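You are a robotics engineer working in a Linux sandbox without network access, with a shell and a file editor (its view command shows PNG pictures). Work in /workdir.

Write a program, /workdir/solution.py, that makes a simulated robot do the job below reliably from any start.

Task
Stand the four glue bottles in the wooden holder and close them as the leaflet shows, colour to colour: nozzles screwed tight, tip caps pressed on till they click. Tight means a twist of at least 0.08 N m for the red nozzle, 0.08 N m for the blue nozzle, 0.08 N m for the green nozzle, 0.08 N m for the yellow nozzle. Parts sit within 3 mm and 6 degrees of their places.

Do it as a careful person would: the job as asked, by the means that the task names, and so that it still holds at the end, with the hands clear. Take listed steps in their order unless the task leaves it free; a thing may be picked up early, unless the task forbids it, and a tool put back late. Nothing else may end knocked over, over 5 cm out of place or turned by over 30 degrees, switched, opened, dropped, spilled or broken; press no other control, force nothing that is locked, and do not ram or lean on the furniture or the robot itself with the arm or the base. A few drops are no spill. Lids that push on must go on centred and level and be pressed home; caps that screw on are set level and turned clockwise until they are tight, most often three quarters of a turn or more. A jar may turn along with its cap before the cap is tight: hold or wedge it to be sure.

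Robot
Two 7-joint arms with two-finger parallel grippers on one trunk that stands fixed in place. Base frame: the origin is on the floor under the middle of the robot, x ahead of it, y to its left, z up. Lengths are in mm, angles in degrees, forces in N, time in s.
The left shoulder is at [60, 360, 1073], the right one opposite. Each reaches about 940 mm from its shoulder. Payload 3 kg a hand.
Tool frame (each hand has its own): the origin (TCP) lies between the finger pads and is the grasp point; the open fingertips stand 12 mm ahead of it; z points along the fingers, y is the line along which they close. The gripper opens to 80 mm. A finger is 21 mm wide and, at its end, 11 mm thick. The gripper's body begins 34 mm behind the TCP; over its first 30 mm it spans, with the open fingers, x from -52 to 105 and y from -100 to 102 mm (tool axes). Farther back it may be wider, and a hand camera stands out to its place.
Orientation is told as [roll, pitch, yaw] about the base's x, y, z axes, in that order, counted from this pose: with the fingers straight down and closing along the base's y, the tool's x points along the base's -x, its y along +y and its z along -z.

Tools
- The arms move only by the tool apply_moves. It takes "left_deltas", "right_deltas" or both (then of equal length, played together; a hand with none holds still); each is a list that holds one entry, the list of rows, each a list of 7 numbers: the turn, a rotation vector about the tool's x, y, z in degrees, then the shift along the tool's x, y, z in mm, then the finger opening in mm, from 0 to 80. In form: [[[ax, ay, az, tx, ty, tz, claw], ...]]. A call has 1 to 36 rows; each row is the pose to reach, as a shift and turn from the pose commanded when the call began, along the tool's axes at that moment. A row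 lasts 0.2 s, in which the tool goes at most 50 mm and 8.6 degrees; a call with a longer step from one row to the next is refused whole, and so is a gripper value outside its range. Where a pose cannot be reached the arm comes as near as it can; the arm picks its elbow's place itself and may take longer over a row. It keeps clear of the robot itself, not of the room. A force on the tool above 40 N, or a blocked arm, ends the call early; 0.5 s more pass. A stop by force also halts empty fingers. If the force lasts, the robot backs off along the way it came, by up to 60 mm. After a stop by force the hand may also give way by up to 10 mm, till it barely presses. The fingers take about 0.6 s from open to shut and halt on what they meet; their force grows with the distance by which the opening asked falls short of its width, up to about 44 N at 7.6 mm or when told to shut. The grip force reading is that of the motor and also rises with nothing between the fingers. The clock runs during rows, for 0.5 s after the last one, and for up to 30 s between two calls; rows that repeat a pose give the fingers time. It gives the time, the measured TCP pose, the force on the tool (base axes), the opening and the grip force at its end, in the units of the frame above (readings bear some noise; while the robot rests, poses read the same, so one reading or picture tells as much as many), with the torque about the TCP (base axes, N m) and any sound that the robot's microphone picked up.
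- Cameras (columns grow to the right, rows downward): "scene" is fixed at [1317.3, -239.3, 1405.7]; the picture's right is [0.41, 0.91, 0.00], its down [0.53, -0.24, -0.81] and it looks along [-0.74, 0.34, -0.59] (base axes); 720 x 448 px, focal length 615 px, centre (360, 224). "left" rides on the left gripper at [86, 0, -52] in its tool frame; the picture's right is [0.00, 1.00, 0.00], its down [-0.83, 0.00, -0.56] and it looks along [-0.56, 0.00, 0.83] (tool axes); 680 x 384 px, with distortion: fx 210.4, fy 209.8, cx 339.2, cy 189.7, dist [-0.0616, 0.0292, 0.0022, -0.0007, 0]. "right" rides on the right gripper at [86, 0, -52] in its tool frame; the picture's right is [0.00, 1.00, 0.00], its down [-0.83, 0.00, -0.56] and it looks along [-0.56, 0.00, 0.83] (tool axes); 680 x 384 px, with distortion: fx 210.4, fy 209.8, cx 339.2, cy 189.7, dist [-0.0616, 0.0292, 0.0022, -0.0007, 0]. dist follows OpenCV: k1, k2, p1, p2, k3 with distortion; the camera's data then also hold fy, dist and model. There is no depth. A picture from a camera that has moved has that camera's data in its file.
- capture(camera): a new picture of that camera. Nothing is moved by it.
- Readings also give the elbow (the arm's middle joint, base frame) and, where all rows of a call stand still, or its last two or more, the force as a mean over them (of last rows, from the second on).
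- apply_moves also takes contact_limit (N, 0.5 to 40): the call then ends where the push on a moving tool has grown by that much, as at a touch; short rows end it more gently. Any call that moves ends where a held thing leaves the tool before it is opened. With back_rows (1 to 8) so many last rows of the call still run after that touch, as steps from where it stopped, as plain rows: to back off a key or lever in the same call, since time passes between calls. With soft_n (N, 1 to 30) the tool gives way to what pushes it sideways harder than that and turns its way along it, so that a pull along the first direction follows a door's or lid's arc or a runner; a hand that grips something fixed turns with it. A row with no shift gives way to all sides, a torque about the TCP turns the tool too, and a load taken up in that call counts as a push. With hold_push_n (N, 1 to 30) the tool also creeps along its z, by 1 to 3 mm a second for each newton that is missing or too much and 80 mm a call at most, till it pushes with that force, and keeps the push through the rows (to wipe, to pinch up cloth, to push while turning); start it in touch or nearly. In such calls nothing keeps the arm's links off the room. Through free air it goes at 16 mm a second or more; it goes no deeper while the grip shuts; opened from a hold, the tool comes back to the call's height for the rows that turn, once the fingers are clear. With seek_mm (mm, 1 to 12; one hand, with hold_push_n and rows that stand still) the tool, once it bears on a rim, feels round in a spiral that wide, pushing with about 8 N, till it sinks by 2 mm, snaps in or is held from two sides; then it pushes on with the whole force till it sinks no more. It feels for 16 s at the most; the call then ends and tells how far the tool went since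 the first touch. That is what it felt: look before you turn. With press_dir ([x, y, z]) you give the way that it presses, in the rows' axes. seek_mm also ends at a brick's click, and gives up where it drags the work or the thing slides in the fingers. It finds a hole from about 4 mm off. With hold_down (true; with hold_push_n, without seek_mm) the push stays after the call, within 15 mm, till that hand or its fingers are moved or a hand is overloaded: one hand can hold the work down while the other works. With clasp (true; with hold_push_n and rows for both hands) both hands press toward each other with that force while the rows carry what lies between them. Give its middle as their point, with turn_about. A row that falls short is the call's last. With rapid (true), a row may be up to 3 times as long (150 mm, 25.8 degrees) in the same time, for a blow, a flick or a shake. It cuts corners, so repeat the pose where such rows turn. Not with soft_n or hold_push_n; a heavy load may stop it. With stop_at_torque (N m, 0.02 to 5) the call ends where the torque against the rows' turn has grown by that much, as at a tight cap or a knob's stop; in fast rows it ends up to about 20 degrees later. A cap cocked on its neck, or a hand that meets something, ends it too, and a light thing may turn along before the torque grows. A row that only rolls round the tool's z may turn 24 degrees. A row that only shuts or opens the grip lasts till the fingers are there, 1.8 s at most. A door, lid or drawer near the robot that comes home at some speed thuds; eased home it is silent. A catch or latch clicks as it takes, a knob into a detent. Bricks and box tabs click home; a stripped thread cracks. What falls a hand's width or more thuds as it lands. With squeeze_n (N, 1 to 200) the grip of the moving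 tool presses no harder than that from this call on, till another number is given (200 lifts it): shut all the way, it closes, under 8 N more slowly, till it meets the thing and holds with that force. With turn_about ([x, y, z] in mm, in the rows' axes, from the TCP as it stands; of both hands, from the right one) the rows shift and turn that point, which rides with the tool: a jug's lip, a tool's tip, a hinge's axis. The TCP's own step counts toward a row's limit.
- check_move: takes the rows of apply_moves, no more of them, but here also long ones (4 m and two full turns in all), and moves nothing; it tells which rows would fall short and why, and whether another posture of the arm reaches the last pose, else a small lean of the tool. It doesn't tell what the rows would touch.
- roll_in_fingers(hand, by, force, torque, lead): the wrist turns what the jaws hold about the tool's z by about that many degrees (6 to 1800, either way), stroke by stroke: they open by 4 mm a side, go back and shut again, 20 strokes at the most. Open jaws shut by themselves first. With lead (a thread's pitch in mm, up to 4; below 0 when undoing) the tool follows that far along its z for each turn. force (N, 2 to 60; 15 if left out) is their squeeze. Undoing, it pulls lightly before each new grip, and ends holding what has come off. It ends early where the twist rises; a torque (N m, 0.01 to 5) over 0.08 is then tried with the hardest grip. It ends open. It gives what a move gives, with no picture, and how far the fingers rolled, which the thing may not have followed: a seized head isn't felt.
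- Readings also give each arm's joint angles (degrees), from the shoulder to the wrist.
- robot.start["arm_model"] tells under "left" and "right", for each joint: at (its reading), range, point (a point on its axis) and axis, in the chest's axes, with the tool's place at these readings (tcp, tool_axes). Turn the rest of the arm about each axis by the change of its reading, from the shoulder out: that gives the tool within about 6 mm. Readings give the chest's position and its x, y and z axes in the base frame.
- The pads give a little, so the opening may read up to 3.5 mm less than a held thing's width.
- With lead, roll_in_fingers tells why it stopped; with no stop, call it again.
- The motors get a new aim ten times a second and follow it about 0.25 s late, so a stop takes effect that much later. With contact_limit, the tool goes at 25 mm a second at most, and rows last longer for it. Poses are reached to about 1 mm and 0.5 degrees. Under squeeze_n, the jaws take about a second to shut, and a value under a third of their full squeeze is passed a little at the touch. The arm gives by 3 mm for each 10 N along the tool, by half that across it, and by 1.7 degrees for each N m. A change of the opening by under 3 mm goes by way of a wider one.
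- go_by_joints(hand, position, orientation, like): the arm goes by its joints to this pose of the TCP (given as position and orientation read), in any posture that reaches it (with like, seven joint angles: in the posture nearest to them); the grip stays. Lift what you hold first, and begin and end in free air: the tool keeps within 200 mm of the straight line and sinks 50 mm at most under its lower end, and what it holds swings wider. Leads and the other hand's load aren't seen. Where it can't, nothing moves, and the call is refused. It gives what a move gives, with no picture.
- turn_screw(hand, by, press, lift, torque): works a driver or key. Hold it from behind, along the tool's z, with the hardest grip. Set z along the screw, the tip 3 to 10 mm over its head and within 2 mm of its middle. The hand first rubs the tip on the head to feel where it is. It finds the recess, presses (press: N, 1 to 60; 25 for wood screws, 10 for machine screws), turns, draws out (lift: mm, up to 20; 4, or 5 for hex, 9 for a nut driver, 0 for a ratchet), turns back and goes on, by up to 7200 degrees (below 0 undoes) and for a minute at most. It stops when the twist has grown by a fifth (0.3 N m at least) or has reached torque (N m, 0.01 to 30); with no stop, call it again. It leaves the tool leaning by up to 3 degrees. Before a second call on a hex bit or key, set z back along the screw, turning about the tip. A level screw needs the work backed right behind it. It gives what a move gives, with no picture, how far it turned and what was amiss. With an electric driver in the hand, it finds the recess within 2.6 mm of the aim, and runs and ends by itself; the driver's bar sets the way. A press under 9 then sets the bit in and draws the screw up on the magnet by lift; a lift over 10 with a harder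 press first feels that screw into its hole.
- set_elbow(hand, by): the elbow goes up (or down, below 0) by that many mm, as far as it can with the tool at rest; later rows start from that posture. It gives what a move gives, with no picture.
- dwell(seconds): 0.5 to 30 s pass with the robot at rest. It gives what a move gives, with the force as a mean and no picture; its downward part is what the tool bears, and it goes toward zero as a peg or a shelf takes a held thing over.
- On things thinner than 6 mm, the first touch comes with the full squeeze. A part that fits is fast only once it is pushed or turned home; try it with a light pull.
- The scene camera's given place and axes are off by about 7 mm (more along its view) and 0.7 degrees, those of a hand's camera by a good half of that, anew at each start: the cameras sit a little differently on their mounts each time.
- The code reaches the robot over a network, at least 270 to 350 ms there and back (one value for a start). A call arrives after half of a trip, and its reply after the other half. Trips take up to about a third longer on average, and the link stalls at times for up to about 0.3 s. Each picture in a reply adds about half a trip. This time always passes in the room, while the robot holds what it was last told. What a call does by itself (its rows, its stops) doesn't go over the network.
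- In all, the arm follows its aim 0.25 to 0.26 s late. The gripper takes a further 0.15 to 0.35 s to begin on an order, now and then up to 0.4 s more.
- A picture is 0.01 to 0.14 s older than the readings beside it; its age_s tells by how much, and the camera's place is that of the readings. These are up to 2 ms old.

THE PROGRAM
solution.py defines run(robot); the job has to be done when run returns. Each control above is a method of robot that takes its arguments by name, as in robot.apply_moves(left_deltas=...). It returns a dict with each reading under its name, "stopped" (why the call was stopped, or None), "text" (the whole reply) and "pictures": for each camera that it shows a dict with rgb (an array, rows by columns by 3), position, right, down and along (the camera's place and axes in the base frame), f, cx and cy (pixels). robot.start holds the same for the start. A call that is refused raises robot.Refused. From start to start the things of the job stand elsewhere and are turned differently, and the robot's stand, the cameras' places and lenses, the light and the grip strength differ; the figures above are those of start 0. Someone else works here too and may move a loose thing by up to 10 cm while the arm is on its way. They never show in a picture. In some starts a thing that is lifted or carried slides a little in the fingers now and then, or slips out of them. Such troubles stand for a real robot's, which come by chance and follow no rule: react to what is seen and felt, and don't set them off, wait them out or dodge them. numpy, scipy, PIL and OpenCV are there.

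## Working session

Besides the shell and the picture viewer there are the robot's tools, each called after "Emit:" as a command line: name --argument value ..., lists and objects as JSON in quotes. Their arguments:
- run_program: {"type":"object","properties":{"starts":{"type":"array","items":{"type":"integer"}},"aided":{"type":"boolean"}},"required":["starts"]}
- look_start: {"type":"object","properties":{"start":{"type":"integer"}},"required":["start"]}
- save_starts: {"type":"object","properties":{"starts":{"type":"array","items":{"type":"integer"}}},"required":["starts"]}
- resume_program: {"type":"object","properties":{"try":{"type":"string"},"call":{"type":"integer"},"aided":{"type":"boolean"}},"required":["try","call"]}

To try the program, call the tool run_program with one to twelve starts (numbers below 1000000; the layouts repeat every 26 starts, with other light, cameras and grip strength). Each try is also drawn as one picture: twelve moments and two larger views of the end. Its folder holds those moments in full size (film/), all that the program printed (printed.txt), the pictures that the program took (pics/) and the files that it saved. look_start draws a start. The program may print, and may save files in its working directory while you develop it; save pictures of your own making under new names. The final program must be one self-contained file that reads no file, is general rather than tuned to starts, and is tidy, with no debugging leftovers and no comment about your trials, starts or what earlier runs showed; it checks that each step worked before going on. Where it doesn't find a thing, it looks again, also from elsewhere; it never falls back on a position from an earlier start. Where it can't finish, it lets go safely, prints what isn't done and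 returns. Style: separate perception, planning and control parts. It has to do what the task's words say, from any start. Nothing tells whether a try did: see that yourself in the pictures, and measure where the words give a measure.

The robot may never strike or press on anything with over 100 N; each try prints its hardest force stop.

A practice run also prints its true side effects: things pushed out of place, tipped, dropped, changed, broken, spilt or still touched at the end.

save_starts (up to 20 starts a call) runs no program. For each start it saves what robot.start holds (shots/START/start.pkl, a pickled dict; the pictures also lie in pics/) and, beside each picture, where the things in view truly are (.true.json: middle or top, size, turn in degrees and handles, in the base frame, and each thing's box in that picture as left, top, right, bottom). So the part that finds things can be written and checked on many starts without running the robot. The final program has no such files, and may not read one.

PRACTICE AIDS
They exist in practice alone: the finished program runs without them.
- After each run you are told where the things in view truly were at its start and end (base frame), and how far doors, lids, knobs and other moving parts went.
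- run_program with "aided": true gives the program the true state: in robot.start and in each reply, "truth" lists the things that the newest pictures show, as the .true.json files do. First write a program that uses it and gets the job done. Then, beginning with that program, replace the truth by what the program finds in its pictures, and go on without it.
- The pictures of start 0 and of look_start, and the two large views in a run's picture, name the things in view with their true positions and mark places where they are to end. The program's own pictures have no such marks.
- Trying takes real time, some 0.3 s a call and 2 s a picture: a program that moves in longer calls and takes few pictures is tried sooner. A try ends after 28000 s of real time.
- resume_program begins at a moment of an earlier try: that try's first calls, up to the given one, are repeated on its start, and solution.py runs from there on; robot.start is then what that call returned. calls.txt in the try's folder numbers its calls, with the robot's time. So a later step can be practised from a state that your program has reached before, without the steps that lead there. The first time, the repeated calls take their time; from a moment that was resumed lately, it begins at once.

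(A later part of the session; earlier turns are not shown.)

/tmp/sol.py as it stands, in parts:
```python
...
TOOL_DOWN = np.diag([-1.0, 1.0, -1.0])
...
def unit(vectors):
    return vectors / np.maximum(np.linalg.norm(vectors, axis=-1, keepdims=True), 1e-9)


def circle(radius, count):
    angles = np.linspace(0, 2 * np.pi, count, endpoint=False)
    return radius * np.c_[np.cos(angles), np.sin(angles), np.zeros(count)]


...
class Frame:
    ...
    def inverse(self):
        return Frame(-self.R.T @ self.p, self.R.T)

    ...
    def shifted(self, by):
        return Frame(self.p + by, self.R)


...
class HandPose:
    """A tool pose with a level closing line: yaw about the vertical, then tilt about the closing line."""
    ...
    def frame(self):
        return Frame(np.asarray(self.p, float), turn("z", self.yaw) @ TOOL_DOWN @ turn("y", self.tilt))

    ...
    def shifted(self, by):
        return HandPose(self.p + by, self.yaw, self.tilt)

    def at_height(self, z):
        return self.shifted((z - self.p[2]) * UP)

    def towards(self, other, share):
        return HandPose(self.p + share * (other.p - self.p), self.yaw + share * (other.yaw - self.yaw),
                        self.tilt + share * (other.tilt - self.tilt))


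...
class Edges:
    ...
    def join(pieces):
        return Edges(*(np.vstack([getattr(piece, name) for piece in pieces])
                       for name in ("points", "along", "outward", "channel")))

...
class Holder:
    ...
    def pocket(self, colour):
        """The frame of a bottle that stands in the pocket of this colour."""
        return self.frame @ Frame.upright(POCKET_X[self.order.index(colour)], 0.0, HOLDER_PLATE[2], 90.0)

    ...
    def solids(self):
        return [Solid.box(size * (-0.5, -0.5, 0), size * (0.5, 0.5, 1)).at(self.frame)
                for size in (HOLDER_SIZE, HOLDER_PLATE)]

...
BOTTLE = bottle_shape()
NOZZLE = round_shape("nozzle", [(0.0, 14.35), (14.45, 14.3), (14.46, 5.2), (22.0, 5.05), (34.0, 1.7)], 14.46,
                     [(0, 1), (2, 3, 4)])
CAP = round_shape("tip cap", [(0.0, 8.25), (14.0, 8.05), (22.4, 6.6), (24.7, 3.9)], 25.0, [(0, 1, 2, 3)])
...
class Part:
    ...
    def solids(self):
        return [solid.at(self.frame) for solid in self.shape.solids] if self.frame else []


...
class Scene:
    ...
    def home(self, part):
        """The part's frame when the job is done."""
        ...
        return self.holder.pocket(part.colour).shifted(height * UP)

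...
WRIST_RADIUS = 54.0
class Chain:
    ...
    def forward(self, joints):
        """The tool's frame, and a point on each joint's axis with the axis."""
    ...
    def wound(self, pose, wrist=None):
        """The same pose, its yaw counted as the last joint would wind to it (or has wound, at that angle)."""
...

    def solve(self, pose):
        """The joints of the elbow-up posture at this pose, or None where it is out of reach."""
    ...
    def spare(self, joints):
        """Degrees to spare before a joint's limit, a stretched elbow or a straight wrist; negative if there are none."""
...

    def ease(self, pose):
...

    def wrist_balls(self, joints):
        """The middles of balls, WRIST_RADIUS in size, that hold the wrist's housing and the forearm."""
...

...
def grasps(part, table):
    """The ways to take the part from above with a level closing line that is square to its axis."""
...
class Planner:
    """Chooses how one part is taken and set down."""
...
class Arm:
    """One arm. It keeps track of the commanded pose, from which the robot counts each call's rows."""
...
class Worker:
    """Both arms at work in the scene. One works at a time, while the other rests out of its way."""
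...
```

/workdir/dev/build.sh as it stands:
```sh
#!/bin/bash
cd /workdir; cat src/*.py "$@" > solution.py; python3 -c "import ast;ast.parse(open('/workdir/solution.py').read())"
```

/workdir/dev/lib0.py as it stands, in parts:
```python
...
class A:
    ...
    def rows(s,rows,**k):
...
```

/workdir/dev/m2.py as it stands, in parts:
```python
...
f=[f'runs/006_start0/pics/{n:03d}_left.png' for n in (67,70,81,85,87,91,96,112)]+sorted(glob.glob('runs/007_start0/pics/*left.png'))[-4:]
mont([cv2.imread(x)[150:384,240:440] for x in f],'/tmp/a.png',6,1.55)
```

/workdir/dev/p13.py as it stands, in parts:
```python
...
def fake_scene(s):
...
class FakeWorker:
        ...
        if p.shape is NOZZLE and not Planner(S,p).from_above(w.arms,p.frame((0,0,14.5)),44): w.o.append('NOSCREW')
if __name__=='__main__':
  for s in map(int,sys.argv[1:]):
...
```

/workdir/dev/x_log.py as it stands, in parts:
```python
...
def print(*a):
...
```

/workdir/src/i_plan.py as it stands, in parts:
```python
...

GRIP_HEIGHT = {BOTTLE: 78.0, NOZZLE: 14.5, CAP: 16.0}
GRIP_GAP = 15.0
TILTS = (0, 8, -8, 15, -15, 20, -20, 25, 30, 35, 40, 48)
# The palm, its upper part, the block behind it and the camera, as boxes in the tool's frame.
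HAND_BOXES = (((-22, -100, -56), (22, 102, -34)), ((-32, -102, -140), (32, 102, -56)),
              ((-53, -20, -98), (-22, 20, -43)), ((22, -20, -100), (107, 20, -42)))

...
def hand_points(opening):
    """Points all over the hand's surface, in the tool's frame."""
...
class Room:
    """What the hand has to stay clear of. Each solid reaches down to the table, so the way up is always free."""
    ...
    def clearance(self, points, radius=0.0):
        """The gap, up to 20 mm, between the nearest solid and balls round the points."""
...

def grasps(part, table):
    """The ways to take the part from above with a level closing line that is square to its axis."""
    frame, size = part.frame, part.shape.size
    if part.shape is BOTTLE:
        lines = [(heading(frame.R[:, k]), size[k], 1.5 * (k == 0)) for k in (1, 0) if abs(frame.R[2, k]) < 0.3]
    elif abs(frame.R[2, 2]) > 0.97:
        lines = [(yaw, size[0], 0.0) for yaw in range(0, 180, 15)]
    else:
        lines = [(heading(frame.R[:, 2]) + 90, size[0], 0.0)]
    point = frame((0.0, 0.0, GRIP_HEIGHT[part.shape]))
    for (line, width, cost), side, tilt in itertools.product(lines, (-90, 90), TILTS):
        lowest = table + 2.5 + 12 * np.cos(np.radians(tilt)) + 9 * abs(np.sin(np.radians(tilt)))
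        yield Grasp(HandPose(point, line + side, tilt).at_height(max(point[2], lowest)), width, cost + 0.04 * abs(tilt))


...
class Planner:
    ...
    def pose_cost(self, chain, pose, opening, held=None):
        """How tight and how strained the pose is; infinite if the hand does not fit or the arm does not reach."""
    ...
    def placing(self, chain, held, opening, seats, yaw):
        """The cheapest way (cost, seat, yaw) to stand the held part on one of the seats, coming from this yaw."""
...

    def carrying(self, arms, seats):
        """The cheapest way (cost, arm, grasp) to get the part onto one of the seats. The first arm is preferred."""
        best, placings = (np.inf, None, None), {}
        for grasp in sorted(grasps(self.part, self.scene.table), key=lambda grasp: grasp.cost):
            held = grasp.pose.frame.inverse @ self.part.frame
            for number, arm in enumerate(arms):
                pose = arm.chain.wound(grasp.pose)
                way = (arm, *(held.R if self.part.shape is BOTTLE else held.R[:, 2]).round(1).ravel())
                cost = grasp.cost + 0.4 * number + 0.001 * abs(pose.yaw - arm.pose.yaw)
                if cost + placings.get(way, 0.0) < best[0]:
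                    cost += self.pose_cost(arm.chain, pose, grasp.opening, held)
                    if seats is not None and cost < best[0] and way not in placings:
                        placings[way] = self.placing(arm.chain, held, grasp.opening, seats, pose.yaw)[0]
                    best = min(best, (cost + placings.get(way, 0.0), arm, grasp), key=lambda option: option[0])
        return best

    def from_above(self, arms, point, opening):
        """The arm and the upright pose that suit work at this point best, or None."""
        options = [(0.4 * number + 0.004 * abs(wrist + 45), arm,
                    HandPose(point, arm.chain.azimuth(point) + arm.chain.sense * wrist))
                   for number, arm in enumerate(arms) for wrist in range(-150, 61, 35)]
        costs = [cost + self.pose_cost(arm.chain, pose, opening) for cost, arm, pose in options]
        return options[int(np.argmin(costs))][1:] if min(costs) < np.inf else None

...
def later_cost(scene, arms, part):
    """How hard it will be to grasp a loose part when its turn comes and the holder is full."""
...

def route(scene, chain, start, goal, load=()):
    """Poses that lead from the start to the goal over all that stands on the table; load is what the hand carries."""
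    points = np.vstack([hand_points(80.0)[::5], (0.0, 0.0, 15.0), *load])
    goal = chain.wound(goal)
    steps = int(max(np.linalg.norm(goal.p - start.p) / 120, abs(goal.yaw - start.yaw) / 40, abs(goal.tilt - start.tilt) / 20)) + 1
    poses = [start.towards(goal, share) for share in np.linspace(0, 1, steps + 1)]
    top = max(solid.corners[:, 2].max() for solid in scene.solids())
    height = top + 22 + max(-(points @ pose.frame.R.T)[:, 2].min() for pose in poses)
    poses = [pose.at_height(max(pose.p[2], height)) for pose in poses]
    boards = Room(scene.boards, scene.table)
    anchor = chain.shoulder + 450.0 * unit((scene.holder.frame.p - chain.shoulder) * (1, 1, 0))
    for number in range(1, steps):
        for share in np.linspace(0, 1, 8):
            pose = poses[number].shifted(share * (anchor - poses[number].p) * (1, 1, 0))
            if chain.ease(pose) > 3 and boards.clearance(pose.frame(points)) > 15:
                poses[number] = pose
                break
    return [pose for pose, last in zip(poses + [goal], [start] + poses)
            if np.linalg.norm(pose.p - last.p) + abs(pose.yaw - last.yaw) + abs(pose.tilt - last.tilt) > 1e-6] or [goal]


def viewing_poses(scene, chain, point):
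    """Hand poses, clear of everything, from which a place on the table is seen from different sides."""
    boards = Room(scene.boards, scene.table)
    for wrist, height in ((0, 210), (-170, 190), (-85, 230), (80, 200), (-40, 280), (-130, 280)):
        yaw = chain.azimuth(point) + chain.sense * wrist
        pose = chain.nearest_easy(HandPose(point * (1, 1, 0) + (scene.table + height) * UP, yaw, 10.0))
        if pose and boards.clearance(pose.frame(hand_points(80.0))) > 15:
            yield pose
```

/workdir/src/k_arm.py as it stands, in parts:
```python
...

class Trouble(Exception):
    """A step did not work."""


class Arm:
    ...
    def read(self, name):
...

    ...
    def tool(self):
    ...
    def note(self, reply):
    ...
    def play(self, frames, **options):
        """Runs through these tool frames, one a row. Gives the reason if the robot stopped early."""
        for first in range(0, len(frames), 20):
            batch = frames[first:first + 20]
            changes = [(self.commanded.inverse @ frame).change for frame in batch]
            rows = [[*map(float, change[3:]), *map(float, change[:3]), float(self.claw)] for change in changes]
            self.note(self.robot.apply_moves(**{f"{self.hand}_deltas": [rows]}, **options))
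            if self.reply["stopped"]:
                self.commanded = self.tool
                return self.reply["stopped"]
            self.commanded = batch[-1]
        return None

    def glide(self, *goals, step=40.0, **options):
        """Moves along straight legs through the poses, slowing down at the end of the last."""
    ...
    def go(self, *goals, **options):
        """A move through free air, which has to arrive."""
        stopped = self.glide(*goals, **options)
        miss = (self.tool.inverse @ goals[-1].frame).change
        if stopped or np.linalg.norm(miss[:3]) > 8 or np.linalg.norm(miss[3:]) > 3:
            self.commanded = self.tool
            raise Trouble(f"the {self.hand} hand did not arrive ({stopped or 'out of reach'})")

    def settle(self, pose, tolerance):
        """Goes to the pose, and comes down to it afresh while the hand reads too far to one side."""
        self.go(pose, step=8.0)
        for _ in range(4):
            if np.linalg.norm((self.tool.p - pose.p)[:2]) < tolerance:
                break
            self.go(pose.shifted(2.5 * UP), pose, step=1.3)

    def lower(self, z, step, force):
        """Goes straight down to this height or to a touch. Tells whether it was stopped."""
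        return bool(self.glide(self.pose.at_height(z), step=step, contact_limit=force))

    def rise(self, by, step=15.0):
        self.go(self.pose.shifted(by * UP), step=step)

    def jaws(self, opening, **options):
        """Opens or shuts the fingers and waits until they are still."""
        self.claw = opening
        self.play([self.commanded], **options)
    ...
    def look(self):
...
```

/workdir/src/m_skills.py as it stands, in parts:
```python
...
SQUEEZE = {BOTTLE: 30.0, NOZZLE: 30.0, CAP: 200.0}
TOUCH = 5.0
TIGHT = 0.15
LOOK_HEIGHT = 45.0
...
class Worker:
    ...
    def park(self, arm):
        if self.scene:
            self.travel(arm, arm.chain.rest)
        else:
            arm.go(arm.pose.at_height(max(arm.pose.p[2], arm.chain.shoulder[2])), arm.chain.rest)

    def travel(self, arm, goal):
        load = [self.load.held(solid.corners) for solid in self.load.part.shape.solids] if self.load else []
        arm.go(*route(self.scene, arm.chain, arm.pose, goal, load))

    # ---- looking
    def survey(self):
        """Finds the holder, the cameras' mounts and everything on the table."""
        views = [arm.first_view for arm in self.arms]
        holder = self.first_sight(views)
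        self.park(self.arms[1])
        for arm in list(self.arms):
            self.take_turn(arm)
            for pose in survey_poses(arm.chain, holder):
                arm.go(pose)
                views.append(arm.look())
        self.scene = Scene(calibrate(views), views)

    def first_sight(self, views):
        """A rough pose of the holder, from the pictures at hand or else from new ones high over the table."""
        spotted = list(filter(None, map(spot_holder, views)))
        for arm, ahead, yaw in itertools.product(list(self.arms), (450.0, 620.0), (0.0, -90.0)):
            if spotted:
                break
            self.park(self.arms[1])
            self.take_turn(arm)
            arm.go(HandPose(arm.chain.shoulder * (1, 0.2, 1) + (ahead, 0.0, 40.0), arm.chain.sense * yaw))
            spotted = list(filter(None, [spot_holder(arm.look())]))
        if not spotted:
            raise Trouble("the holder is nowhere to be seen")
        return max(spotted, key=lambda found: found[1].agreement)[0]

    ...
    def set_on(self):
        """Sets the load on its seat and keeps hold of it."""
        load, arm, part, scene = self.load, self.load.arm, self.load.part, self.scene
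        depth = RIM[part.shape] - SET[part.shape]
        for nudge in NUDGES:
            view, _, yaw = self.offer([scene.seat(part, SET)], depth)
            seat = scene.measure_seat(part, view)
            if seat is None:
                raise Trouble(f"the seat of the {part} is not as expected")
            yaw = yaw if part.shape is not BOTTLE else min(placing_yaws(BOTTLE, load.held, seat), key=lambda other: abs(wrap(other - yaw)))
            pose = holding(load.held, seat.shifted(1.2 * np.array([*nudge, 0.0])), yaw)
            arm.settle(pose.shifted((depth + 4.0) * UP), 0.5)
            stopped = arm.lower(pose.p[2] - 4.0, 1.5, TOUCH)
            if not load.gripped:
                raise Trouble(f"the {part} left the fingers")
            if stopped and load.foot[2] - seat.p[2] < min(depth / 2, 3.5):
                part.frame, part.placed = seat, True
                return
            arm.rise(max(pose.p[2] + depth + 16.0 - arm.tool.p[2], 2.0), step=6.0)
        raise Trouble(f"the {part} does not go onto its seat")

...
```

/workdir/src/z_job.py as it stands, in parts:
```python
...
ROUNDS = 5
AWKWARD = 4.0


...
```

```bash
cd /workdir; python3 - <<'EOF'
import re
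def sub(path, old, new):
    s=open(path).read(); assert s.count(old)==1,(path,old,s.count(old)); open(path,'w').write(s.replace(old,new))
sub('src/i_plan.py','GRIP_HEIGHT = {BOTTLE: 78.0, NOZZLE: 14.5, CAP: 16.0}','GRIP_HEIGHT = {BOTTLE: 86.0, NOZZLE: 16.5, CAP: 16.0}')
sub('src/i_plan.py','''# The palm, its upper part, the block behind it and the camera, as boxes in the tool's frame.
HAND_BOXES = (((-22, -100, -56), (22, 102, -34)), ((-32, -102, -140), (32, 102, -56)),
              ((-53, -20, -98), (-22, 20, -43)), ((22, -20, -100), (107, 20, -42)))''',
'''# Boxes in the tool's frame: the palm, the block behind it, the camera, and the bulges at the fingers' roots.
HAND_BOXES = (((-32, -101, -140), (32, 102, -34)), ((-54, -26, -98), (-32, 26, -44)), ((32, -20, -100), (104, 20, -47)),
              ((-14, -70, -34), (14, -30, -23)), ((-18, -84, -34), (18, -70, -28)), ((-14, 30, -34), (14, 66, -30)))
HEADROOM = 45.0''')
s=open('src/i_plan.py').read()
a=s.index('def route('); b=s.index('def viewing_poses')
s=s[:a]+'''def route(scene, chain, start, goal, load=()):
    """Poses high over all that stands on the table, from above the start to above the goal.

    The arm can go by its joints from each to the next. load holds the corners of what the hand carries.
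    """
    points = np.vstack([hand_points(80.0)[::5], (0.0, 0.0, 15.0), *load])
    goal, boards = chain.wound(goal), Room(scene.boards, scene.table)
    poses = [start.towards(goal, share) for share in np.linspace(0, 1, 7)]
    top = max(solid.corners[:, 2].max() for solid in scene.solids())
    height = top + HEADROOM + max(-(points @ pose.frame.R.T)[:, 2].min() for pose in poses)
    poses = [pose.at_height(max(pose.p[2], height)) for pose in poses]
    anchor = chain.shoulder + 450.0 * unit((scene.holder.frame.p - chain.shoulder) * (1, 1, 0))

    def clear(frame):
        return frame(points)[:, 2].min() > top + HEADROOM / 2 and boards.clearance(frame(points)) > 12

    def drawn_in(pose):
        options = (pose.shifted(share * (anchor - pose.p) * (1, 1, 0)) for share in np.linspace(0, 1, 8))
        return next((option for option in options if chain.ease(option) > 3 and clear(option.frame)), pose)

    def legs(first, last):
        ends = chain.solve(poses[first]), chain.solve(poses[last])
        if last - first == 1 or all(end is not None for end in ends) and all(
                clear(chain.forward(joints)[0]) for joints in np.linspace(*ends, 9)[1:-1]):
            return [poses[last]]
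        middle = (first + last) // 2
        poses[middle] = drawn_in(poses[middle])
        return legs(first, middle) + legs(middle, last)

    return [poses[0], *legs(0, len(poses) - 1)]


'''+s[b:]
open('src/i_plan.py','w').write(s)

sub('src/k_arm.py','''        for first in range(0, len(frames), 20):
            batch = frames[first:first + 20]''','''        for first in range(0, len(frames), MOST_ROWS):
            batch = frames[first:first + MOST_ROWS]''')
sub('src/k_arm.py','''class Trouble(Exception):''','''MOST_ROWS = 36


class Trouble(Exception):''')
sub('src/k_arm.py','''        stopped = self.glide(*goals, **options)
        miss = (self.tool.inverse @ goals[-1].frame).change
        if stopped or np.linalg.norm(miss[:3]) > 8 or np.linalg.norm(miss[3:]) > 3:
            self.commanded = self.tool
            raise Trouble(f"the {self.hand} hand did not arrive ({stopped or 'out of reach'})")
''','''        self.glide(*goals, **options)
        self.check_arrival(goals[-1])

    def check_arrival(self, goal):
        miss = (self.tool.inverse @ goal.frame).change
        if self.reply["stopped"] or np.linalg.norm(miss[:3]) > 8 or np.linalg.norm(miss[3:]) > 3:
            self.commanded = self.tool
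            raise Trouble(f"the {self.hand} hand did not arrive ({self.reply['stopped'] or 'out of reach'})")

    def swing(self, goal):
        """A long move by the joints, which ends with the elbow up; in straight legs where the robot refuses that."""
        goal, joints = self.chain.wound(goal), self.chain.solve(goal)
        orientation = Rotation.from_matrix(goal.frame.R @ TOOL_DOWN).as_euler("xyz", degrees=True)
        try:
            like = self.read("joint angles") if joints is None else joints
            self.note(self.robot.go_by_joints(hand=self.hand, position=goal.p.tolist(),
                                              orientation=orientation.tolist(), like=like.tolist()))
        except self.robot.Refused:
            start = self.pose
            for share in np.linspace(0, 1, int(abs(goal.yaw - start.yaw) / 120) + 2)[1:]:
                self.go(start.towards(goal, share))
        self.commanded = goal.frame
        self.check_arrival(goal)
''')
sub('src/m_skills.py','''            arm.go(arm.pose.at_height(max(arm.pose.p[2], arm.chain.shoulder[2])), arm.chain.rest)
''','''            arm.swing(arm.chain.rest)
''')
sub('src/m_skills.py','''        arm.go(*route(self.scene, arm.chain, arm.pose, goal, load))
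''','''        above, *others = route(self.scene, arm.chain, arm.pose, goal, load)
        if above.p[2] > arm.pose.p[2] + 1:
            arm.go(above)
        for pose in others:
            arm.swing(pose)
        if others[-1].p[2] > goal.p[2] or abs(arm.opening - arm.claw) > 3 and not self.load:
            arm.go(goal)
''')
sub('src/m_skills.py','''                arm.go(pose)
                views.append(arm.look())
        self.scene''','''                arm.swing(pose)
                views.append(arm.look())
        self.scene''')
sub('src/m_skills.py','''            arm.go(HandPose(arm.chain.shoulder * (1, 0.2, 1)''','''            arm.swing(HandPose(arm.chain.shoulder * (1, 0.2, 1)''')
sub('src/m_skills.py','min(depth / 2, 3.5)','SEATED[part.shape]')
sub('src/m_skills.py','TOUCH = 5.0\n','SEATED = {BOTTLE: 9.0, NOZZLE: 2.5, CAP: 6.0}\nTOUCH = 5.0\n')
EOF
python3 -c "
import json;print(json.load(open('/workdir/shots/5/pics/000_scene.true.json'))['things'][4])
import pickle;L=pickle.load(open('/workdir/runs/013_start5/looks.pkl','rb'));print(L[14]['truth'])" | cut -c1-1500
cd dev; (python3 p13.py 0 1 2 3 4 5 6 7 8 9 10 11 12 > /tmp/p13a.txt 2>&1 &) ; sleep 2; python3 p13.py 13 14 15 16 17 18 19 20 21 22 23 24 25 > /tmp/p13b.txt 2>&1; sleep 20; cat /tmp/p13a.txt /tmp/p13b.txt
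```

```text
{'name': 'red nozzle', 'centre': [530.0, 240.0, 757.0], 'size': [29.0, 29.0, 34.0], 'yaw': -47.0, 'tilt': 0, 'foot_top_z': [740.0, 774.0], 'box': [390, 218, 408, 237]}
[{'name': 'red-labelled glue bottle', 'centre': [520.0, 159.0, 801.0], 'size': [57.0, 30.0, 106.0], 'yaw': 90.0, 'tilt': 0, 'foot_top_z': [748.0, 854.0]}, {'name': 'blue-labelled glue bottle', 'centre': [562.0, 15.0, 793.0], 'size': [57.0, 30.0, 106.0], 'yaw': -60.0, 'tilt': 0, 'foot_top_z': [740.0, 846.0]}, {'name': 'green-labelled glue bottle', 'centre': [682.0, 306.0, 793.0], 'size': [57.0, 30.0, 106.0], 'yaw': -20.0, 'tilt': 0, 'foot_top_z': [740.0, 846.0]}, {'name': 'yellow-labelled glue bottle', 'centre': [601.0, 305.0, 793.0], 'size': [57.0, 30.0, 106.0], 'yaw': 36.0, 'tilt': 0, 'foot_top_z': [740.0, 846.0]}, {'name': 'red nozzle', 'centre': [530.0, 240.0, 757.0], 'size': [29.0, 29.0, 34.0], 'yaw': -47.0, 'tilt': 0, 'foot_top_z': [740.0, 774.0]}, {'name': 'red tip cap', 'centre': [766.0, 325.0, 752.0], 'size': [17.0, 17.0, 25.0], 'yaw': 14.0, 'tilt': 0, 'foot_top_z': [740.0, 765.0]}, {'name': 'blue nozzle', 'centre': [796.0, 253.0, 757.0], 'size': [29.0, 29.0, 34.0], 'yaw': -51.0, 'tilt': 0, 'foot_top_z': [740.0, 774.0]}, {'name': 'blue tip cap', 'centre': [687.0, 50.0, 752.0], 'size': [17.0, 17.0, 25.0], 'yaw': -155.0, 'tilt': 0, 'foot_top_z': [740.0, 765.0]}, {'name': 'green nozzle', 'centre': [542.0, 83.0, 757.0], 'size': [29.0, 29.0, 34.0], 'yaw': 89.0, 'tilt': 0, 'foot_top_z': [740.0, 774.0]}, {'name': 'green tip cap', 'centre': [443.0, 236.0, 752.0], 'size': [17.0, 17.0, 25.0], 'yaw': -151.0, 'tilt': 0, 'foot_top_z': [740.0, 765.0]}, {'name': 'yellow nozzle', 'ce
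0 l r-20 lW lW l rg4 l l NONE[blue tip cap] r l r 28s
1 l l r-20 l l r l l-20 l l l l 16s
2 l l8 r l r l l l l l l l-8 12s
3 l r lW lW r l r l-20 l r r r 22s
4 l rW40e12 lW r l35g2 r r r l30g4e9 l l-15 r8 43s
5 l r l15 lW l-20 l r-15 l l l r l 18s
6 r r lW r-8 r-8 l r l r r r r 25s
7 l r lW r l l8 l8 l l48g6 l l8 l 22s
8 l r lW l15 r-15 l l l l l l l8 16s
9 l r r lW l r r-8 r-8 r l l l30g7 18s
10 l l r-8 l l r r l l l l8 l 12s
11 l15 lW r lW l r l r l l l-20 l 13s
12 l8 r lW lW r35 l l l l-8 l r l-15 17s
13 l r r r l35 l l l-20 l l l l8 17s
14 l r lW r r l r l r r-8 l r 14s
15 l rW r r l r l r l r l r 19s
16 l lW lW l25 r l-20 l r35e10 r r-20 l r48 23s
17 l r lW lW r l-8 l l l l8 r-15 l 19s
18 l rW lW r l8 l l l-20 r l8 l r-15 24s
19 l r lW lW r l l8 r8 l l15 l l-20 24s
20 r r r r r r l8 l r l l r-20 21s
21 ASIDE[blue tip cap r-8g6 [-117.  128.]] r25 lW15 r lW l l l r l40 l l-8 r 33s
22 r r lW lW l l r-20g6 l-20 r l8 l l 22s
23 l8 r r rW r r l-20 r rg6 r l l8 25s
24 l r lW r-15 r l rg7 l8 l8 r l40g2 l 23s
25 ASIDE[red nozzle l-8 [136. -88.]] l l l r r l r-20g2 l8 l-15 l l r 22s
```

```bash
cd /workdir; sed -i 's/size\[k\], 1.5 \* (k == 0))/size[k], 3.5 * (k == 0))/' src/i_plan.py; cd dev; cat > p15.py <<'EOF'
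from p13 import *
def draw(s):
    S=fake_scene(s); im=np.full((560,640,3),255,np.uint8); inv=S.holder.frame.inverse
    P=lambda p:(inv(p)[...,:2]*(1,-1)*1.15+(320,300)).astype(np.int32)
    for so in S.holder.solids: cv2.polylines(im,[cv2.convexHull(P(so.corners))],True,(40,80,130),1)
    for so in S.heaps: cv2.polylines(im,[cv2.convexHull(P(so.corners))],True,(140,140,140),1)
    C=dict(red=(0,0,255),blue=(255,0,0),green=(0,160,0),yellow=(0,200,220))
    for p in S.parts.values():
        for so in p.solids[:1]: cv2.fillPoly(im,[cv2.convexHull(P(so.corners))],C[p.colour])
    for c in S.holder.order: cv2.circle(im,tuple(P(S.holder.pocket(c).p)),8,C[c],1)
    for y,n in ((360,'L'),(-360,'R')):
        a=S.holder.frame.p; d=unit((np.array([60,y,0])-a)*(1,1,0)); cv2.arrowedLine(im,tuple(P(a+200*d)),tuple(P(a+240*d)),(0,0,0)); cv2.putText(im,n+'%d'%np.linalg.norm((a-(60,y,0))[:2]),tuple(P(a+200*d)),0,.5,(0,0,0))
    cv2.putText(im,str(s),(10,30),0,1,(0,0,0))
    return im
if __name__=='__main__':
    ims=[draw(int(s)) for s in sys.argv[1:]]
    cv2.imwrite('/tmp/a.png',np.vstack([np.hstack(ims[i:i+3]) for i in range(0,len(ims),3)]))
    S=fake_scene(0); w=FakeWorker(0)
    for p in S.parts.values(): print(p,S.holder.frame.inverse(p.frame.p),p.shape is not BOTTLE and later_cost(S,w.arms,p))
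EOF
python3 p15.py 0 4 7 21 24 25
```

```text
red bottle [184.33 -94.87   0.  ] False
blue bottle [ 30.33 104.13   0.  ] False
green bottle [154.33 112.13   0.  ] False
yellow bottle [-119.67  127.13    0.  ] False
red nozzle [126.33 209.13   0.  ] 0.22869431774355967
red tip cap [ -56.67 -107.87    0.  ] 0.4951757546504488
blue nozzle [-156.67  -74.87    0.  ] 0.2729387274179218
blue tip cap [213.33  42.13   0.  ] inf
green nozzle [ -10.67 -103.87    0.  ] 1.8931913187625768
green tip cap [-190.67   -3.87    0.  ] 0.4339611214027308
yellow nozzle [  12.33 -152.87    0.  ] 0.1059307614243532
yellow tip cap [-128.67 -131.87    0.  ] 0.07500000000000001
```

View /tmp/a.png

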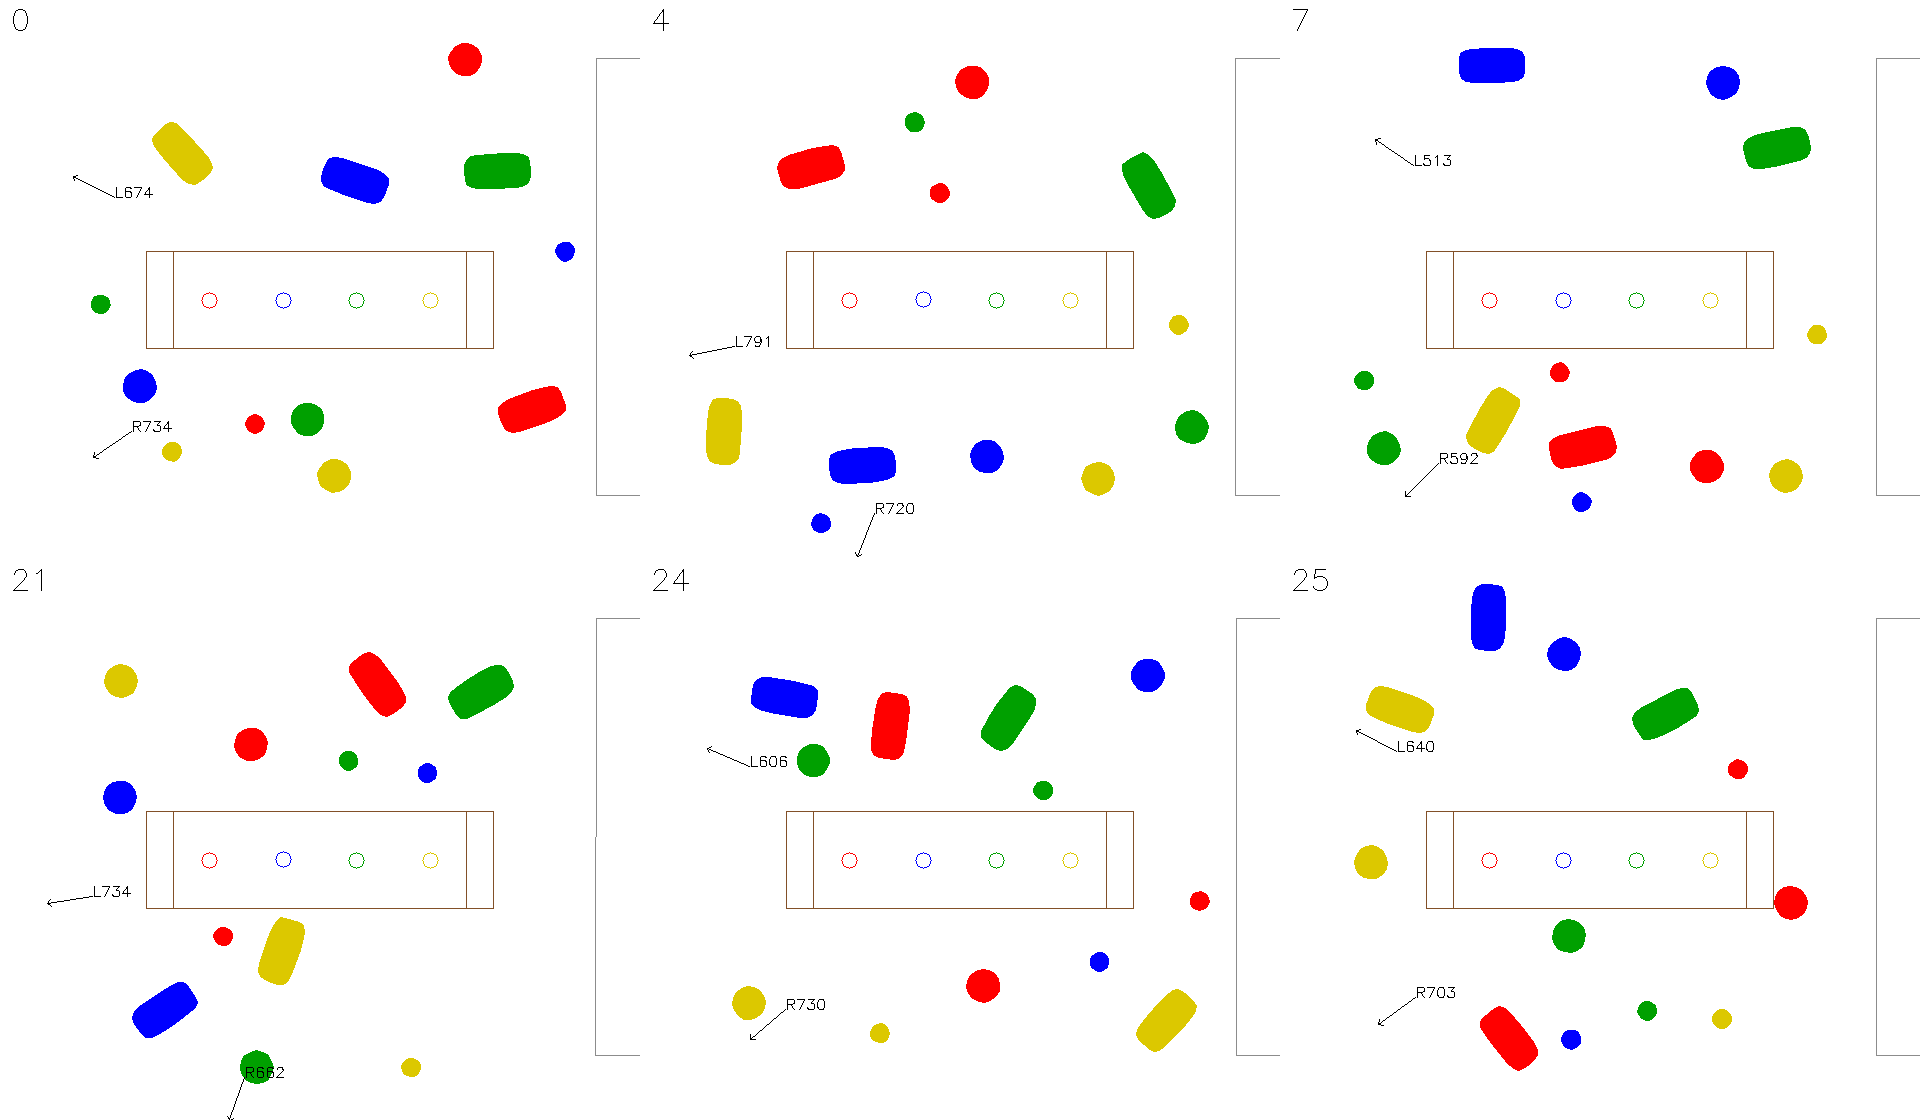

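```bash
cd /workdir/dev; cat > p16.py <<'EOF'
from p13 import *
w=FakeWorker(0); S=w.scene
p=S.parts[CAP,'blue']
def show(tag):
    pl=Planner(S,p); rows=[]
    for g in grasps(p,S.table):
        for a in w.arms:
            pose=a.chain.wound(g.pose); j=a.chain.solve(pose)
            if j is None: continue
            pts=pose.frame(hand_points(g.opening)); balls=a.chain.wrist_balls(j)
            rows.append((min(a.chain.spare(j),pl.room.clearance(pts)-1.5,pl.room.clearance(balls,WRIST_RADIUS)-1.5,pts[:,2].min()-S.table-1.5),a.hand,pose.yaw,pose.tilt,round(a.chain.spare(j),1),round(pl.room.clearance(pts),1),round(pl.room.clearance(balls,WRIST_RADIUS),1),round(pts[:,2].min()-S.table,1),j.round()))
    print(tag)
    for r in sorted(rows,key=lambda r:-r[0])[:6]: print(*r[1:])
show('start')
for c in ('red','green','blue','yellow'):
    b=S.parts[BOTTLE,c]; b.frame=S.home(b); show(c)
EOF
python3 p16.py
```

```text
start
left -15.0 -20 -5.7 -8.1 20.0 2.5 [18. 87.  0. 28. -1. 45.  3.]
left -195.00000000000003 20 -5.7 -8.4 20.0 2.5 [  18.   87.    0.   28.   -1.   45. -177.]
left -210.00000000000003 25 0.8 -10.8 7.7 2.5 [  17.   79.    0.   44.   10.   33. -200.]
left -195.00000000000003 25 11.9 -12.2 6.7 2.5 [  18.   78.    0.   46.   -2.   31. -176.]
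left -195.00000000000003 30 15.1 -13.7 -8.6 2.5 [  18.   76.    0.   53.   -4.   21. -174.]
left -210.00000000000003 30 -4.3 -14.1 -6.3 2.5 [  18.   76.    0.   52.   16.   23. -205.]
red
left -15.0 -20 -5.7 -8.1 20.0 2.5 [18. 87.  0. 28. -1. 45.  3.]
left -195.00000000000003 20 -5.7 -8.4 20.0 2.5 [  18.   87.    0.   28.   -1.   45. -177.]
left -210.00000000000003 25 0.8 -10.8 7.7 2.5 [  17.   79.    0.   44.   10.   33. -200.]
left -195.00000000000003 25 11.9 -12.2 6.7 2.5 [  18.   78.    0.   46.   -2.   31. -176.]
left -195.00000000000003 30 15.1 -13.7 -8.6 2.5 [  18.   76.    0.   53.   -4.   21. -174.]
left -210.00000000000003 30 -4.3 -14.1 -6.3 2.5 [  18.   76.    0.   52.   16.   23. -205.]
green
left -210.00000000000003 25 0.8 -2.4 6.5 2.5 [  17.   79.    0.   44.   10.   33. -200.]
left -195.00000000000003 25 11.9 9.8 -2.7 2.5 [  18.   78.    0.   46.   -2.   31. -176.]
left -15.0 -20 -5.7 2.7 11.7 2.5 [18. 87.  0. 28. -1. 45.  3.]
left -195.00000000000003 20 -5.7 13.2 11.7 2.5 [  18.   87.    0.   28.   -1.   45. -177.]
left -210.00000000000003 30 -4.3 -3.6 -6.3 2.5 [  18.   76.    0.   52.   16.   23. -205.]
left -180.00000000000003 25 8.8 12.3 -10.9 2.5 [  18.   80.    0.   43.  -14.   34. -152.]
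blue
left -210.00000000000003 25 0.8 -2.4 6.5 2.5 [  17.   79.    0.   44.   10.   33. -200.]
left -195.00000000000003 25 11.9 9.8 -2.7 2.5 [  18.   78.    0.   46.   -2.   31. -176.]
left -210.00000000000003 30 -4.3 -3.6 3.4 2.5 [  18.   76.    0.   52.   16.   23. -205.]
left -15.0 -20 -5.7 2.7 11.7 2.5 [18. 87.  0. 28. -1. 45.  3.]
left -195.00000000000003 20 -5.7 13.2 11.7 2.5 [  18.   87.    0.   28.   -1.   45. -177.]
left -180.00000000000003 40 12.7 1.7 -5.2 2.5 [  16.   76.    0.   55.  -44.   15. -124.]
yellow
left -195.00000000000003 25 11.9 9.3 -2.7 2.5 [  18.   78.    0.   46.   -2.   31. -176.]
left -15.0 -20 -5.7 2.7 11.7 2.5 [18. 87.  0. 28. -1. 45.  3.]
left -195.00000000000003 20 -5.7 13.2 11.7 2.5 [  18.   87.    0.   28.   -1.   45. -177.]
left -180.00000000000003 40 12.7 -6.3 -5.2 2.5 [  16.   76.    0.   55.  -44.   15. -124.]
left -210.00000000000003 25 0.8 -7.6 6.5 2.5 [  17.   79.    0.   44.   10.   33. -200.]
left -180.00000000000003 35 15.2 -0.1 -10.6 2.5 [  17.   76.    0.   54.  -31.   19. -137.]
```

```bash
cd /workdir; python3 - <<'EOF'
def sub(path, old, new):
    s=open(path).read(); assert s.count(old)==1,(path,old,s.count(old)); open(path,'w').write(s.replace(old,new))
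sub('src/i_plan.py','TILTS = (0, 8, -8, 15, -15, 20, -20, 25, 30, 35, 40, 48)\n','AWKWARD = 4.0\n')
sub('src/z_job.py','AWKWARD = 4.0\n','')
sub('src/i_plan.py','''def grasps(part, table):
    """The ways to take the part from above with a level closing line that is square to its axis."""''','''def grasps(part, table, step):
    """The ways, step degrees apart, to take the part from above with a level closing line square to its axis."""''')
sub('src/i_plan.py','for yaw in range(0, 180, 15)]','for yaw in np.arange(0.0, 180.0, 2 * step)]')
sub('src/i_plan.py','itertools.product(lines, (-90, 90), TILTS)','itertools.product(lines, (-90, 90), np.arange(-30.0, 53.0, step))')
s=open('src/i_plan.py').read()
a=s.index('    def carrying('); b=s.index('    def from_above')
s=s[:a]+'''    def carrying(self, arms, seats):
        """The cheapest way (cost, arm, grasp) to get the part onto one of the seats. The first arm is preferred."""
        best, placings = (np.inf, None, None), {}
        for step in (7.5, 2.5):
            for grasp in sorted(grasps(self.part, self.scene.table, step), key=lambda grasp: grasp.cost):
                held = grasp.pose.frame.inverse @ self.part.frame
                for number, arm in enumerate(arms):
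                    pose = arm.chain.wound(grasp.pose)
                    way = (arm, *(held.R if self.part.shape is BOTTLE else held.R[:, 2]).round(1).ravel())
                    cost = grasp.cost + 0.4 * number + 0.001 * abs(pose.yaw - arm.pose.yaw)
                    if cost + placings.get(way, 0.0) < best[0]:
                        cost += self.pose_cost(arm.chain, pose, grasp.opening, held)
                        if seats is not None and cost < best[0] and way not in placings:
                            placings[way] = self.placing(arm.chain, held, grasp.opening, seats, pose.yaw)[0]
                        best = min(best, (cost + placings.get(way, 0.0), arm, grasp), key=lambda option: option[0])
            if best[0] < AWKWARD + 2 * (seats is not None):
                break
        return best

'''+s[b:]
open('src/i_plan.py','w').write(s)
EOF
cd dev; (python3 p13.py 0 1 2 3 4 5 6 7 8 9 10 11 12 > /tmp/p13a.txt 2>&1 &) ; sleep 2; python3 p13.py 13 14 15 16 17 18 19 20 21 22 23 24 25 > /tmp/p13b.txt 2>&1; sleep 45; cat /tmp/p13a.txt /tmp/p13b.txt
```

```text
0 l ASIDE[blue tip cap l22.5e7 [  3. 168.]] r-22.5 lg6 l l l rg4 l r l r l 82s
1 l l r-22.5 l l r l l-22.5 l l l l 18s
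2 l l7.5 r l r l l l l l l l-7.5 20s
3 l r l l r l r l-30.0 l r r r 38s
4 l rW40.0e12 l r l35.0g2 r r r l7.5g2 l l-15.0 r7.5 180s
5 l r l15.0 l15.0 l-22.5 l r-15.0 l l l r l 14s
6 r r l r-7.5 r-7.5 l7.5 r l r r r r 17s
7 l r r-7.5 r l l l7.5 l l45.0g6 l l15.0 l 14s
8 l r l l15.0 r-15.0 l l l7.5 l l l l7.5 10s
13 l r r r r-22.5 l l l-22.5 l l l l7.5 16s
14 l r l r r l r l r r-7.5 l r 16s
15 l r-7.5 r r l r l r l r7.5 l r 19s
16 l l l l37.5 r l-22.5 l r-30.0g7 r r-22.5 l r-30.0 28s
17 l r l l r l-7.5 l l l l7.5 r-15.0 l 20s
18 l r7.5 l15.0 r l7.5 l l l-22.5 r l7.5 l r-15.0 33s
19 l r rg6 l15.0 r l l7.5 r7.5 l l15.0 l l-22.5 33s
20 r r r r r r l7.5 l r l l r-22.5 26s
21 ASIDE[blue tip cap r-7.5g6 [-117.  128.]] r22.5 r-15.0 r l l l l r l45.0 l l-7.5 r 63s
22 r r l l15.0 l l r-22.5 l-15.0 r l7.5 l l 20s
23 l7.5 r r rg6 r r l-22.5 r rg6 r l l7.5 20s
24 l r l15.0 r-15.0 r l rg7 l7.5 l7.5 r-7.5 l-30.0g4 l 19s
25 ASIDE[red nozzle l-7.5 [136. -88.]] l l l r r l r-22.5g4 l7.5 l-15.0 l l r 34s
```

```bash
cd /workdir; cat /tmp/p13a.txt | tail -4; cat > dev/x_log.py <<'EOF'


import pickle as _pk, time as _tm, traceback as _tb, json as _js
np.set_printoptions(precision=1, suppress=True, linewidth=200)
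_ST = {"w": None, "n": 0, "pics": [], "setbacks": 0, "t": 0}
_MAX_SETBACKS = 6
def _f(x):
    if isinstance(x, Frame): return f"F{x.p}y{x.yaw:.0f}l{x.lean:.1f}"
    if isinstance(x, HandPose): return f"H{x.p}y{x.yaw:.0f}t{x.tilt:.1f}"
    if isinstance(x, Fit): return f"fit {_f(x.frame)} a{x.agreement:.2f} n{sum(t.sought for t in x.traces)}"
    if isinstance(x, Grasp): return f"G{_f(x.pose)}w{x.width:.0f}"
    if isinstance(x, Arm): return x.hand
    if isinstance(x, View): return "view"
    if isinstance(x, float): return f"{x:.1f}"
    if isinstance(x, (tuple, list)): return "(" + ",".join(map(_f, x[:4])) + ")"
    return str(x)
def _log(*a):
    with open("log.txt", "a") as f: f.write(f"#{_ST['n']} " + " ".join(map(str, a)) + "\n")
def _true(part):
    for t in _ST.get("truth") or []:
        if t["name"].replace("-labelled glue", "") == str(part):
            return f"TRUE {t['centre'][0]:.0f} {t['centre'][1]:.0f} {t['foot_top_z'][0]:.0f} y{t['yaw']:.0f} t{t['tilt']}"
    return ""
def _wrap(cls, name, post=None, pre=False):
    fn = getattr(cls, name, None)
    if fn is None: return
    def w(self, *a, **k):
        if pre: _log(">", name, *map(_f, a), f"t={_ST['t']}")
        t = _tm.process_time()
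        r = fn(self, *a, **k)
        if not pre: _log("  ", name, *[_f(x) for x in a if not isinstance(x, (View, list))], "->", _f(r), post(self, a, r) if post else "", f"[{_tm.process_time()-t:.1f}s]" if _tm.process_time()-t > 1 else "")
        return r
    setattr(cls, name, w)
_arm = lambda s, a, r: f"| {s.tool.p} F{s.read('force')} op{s.opening} gf{s.read('grip_force')} {s.reply.get('heard') or ''} {(s.reply['stopped'] or '')[:110 if 'roll' in s.reply['text'] else 17]}"
for _n in ("lower", "jaws", "roll", "settle"): _wrap(Arm, _n, _arm)
for _n in ("assemble", "seek", "recover", "put_down", "lay_down", "screw_tight", "press_from_above", "set_on", "grip", "move_aside", "inspect"): _wrap(Worker, _n, pre=True)
for _n in ("refit", "find"): _wrap(Scene, _n, lambda s, a, r: _true(a[0]))
_wrap(Scene, "measure_seat")
_wrap(Scene, "in_hand", lambda s, a, r: (f"world {_f(a[2].tool @ r)} " if r else "") + _true(a[0]))
_wrap(Planner, "carrying")
_look = Arm.look
def _look2(self):
    v = _look(self)
    w = _ST["w"]
    _ST["pics"].append(dict(n=_ST["n"], hand=self.hand, tool=(v.tool.p, v.tool.R), opening=v.opening, error=self.mount.error.change, given=(self.mount.given.p, self.mount.given.R),
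        holder=(w.scene.holder.frame.p, w.scene.holder.frame.yaw, w.scene.holder.order) if w.scene else None,
        parts={str(p): (p.frame.p, p.frame.R, p.placed) for p in w.scene.parts.values() if p.frame} if w.scene else None,
        load=(str(w.load.part), w.load.held.p, w.load.held.R) if w.load else None, truth=_ST.get("truth")))
    _pk.dump(_ST["pics"], open("looks.pkl", "wb"))
    _log("   look", self.hand, v.tool.p, "q", self.read("joint angles").round())
    return v
Arm.look = _look2
_init = Worker.__init__
def _init2(self, robot):
    _init(self, robot); _ST["w"] = self
Worker.__init__ = _init2
class _Spy:
    def __init__(s, r): s._r = r; s.start = r.start; s.Refused = r.Refused
    def __getattr__(s, n):
        fn = getattr(s._r, n)
        def w(**k):
            try: r = fn(**k)
            except s.Refused as e:
                _log("   !! REFUSED", n, str(k)[:200], e); raise
            _ST["n"] += 1; _ST["t"] = r.get("time_s", _ST["t"])
            if n == "capture": _ST["truth"] = r.get("truth")
            elif n == "roll_in_fingers": _log("   roll text:", {x: r[x] for x in r if not x.startswith(("left", "right", "chest", "text", "pictures", "truth"))})
            elif r.get("stopped") and ("contact_limit" not in k or "changed by as much" not in r["stopped"]) or r.get("heard"): _log("   !!", n, "t", r["time_s"], r.get("heard"), r["stopped"])
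            return r
        return w
_run = run
_print = print
class _Abort(BaseException): pass
def print(*a):
    _log("PRINT", *a); _print(*a)
    if str(a[0]).startswith("Setback"):
        _ST["setbacks"] += 1
        if _ST["setbacks"] >= _MAX_SETBACKS: raise _Abort()
def run(robot):
    try: _run(_Spy(robot))
    except _Abort: _print("aborted")
    except Exception:
        _log(_tb.format_exc()); _print(_tb.format_exc()[-600:])
EOF
dev/build.sh dev/x_log.py
```

```text
8 l r l l15.0 r-15.0 l l l7.5 l l l l7.5 10s
9 l r r l l7.5 r r-7.5 r-7.5 r l l r-30.0 11s
10 l l r-7.5 l l r r l l l l7.5 l 10s
11 l15.0 l r rg6 l r l r l l l-30.0 l 10s
```

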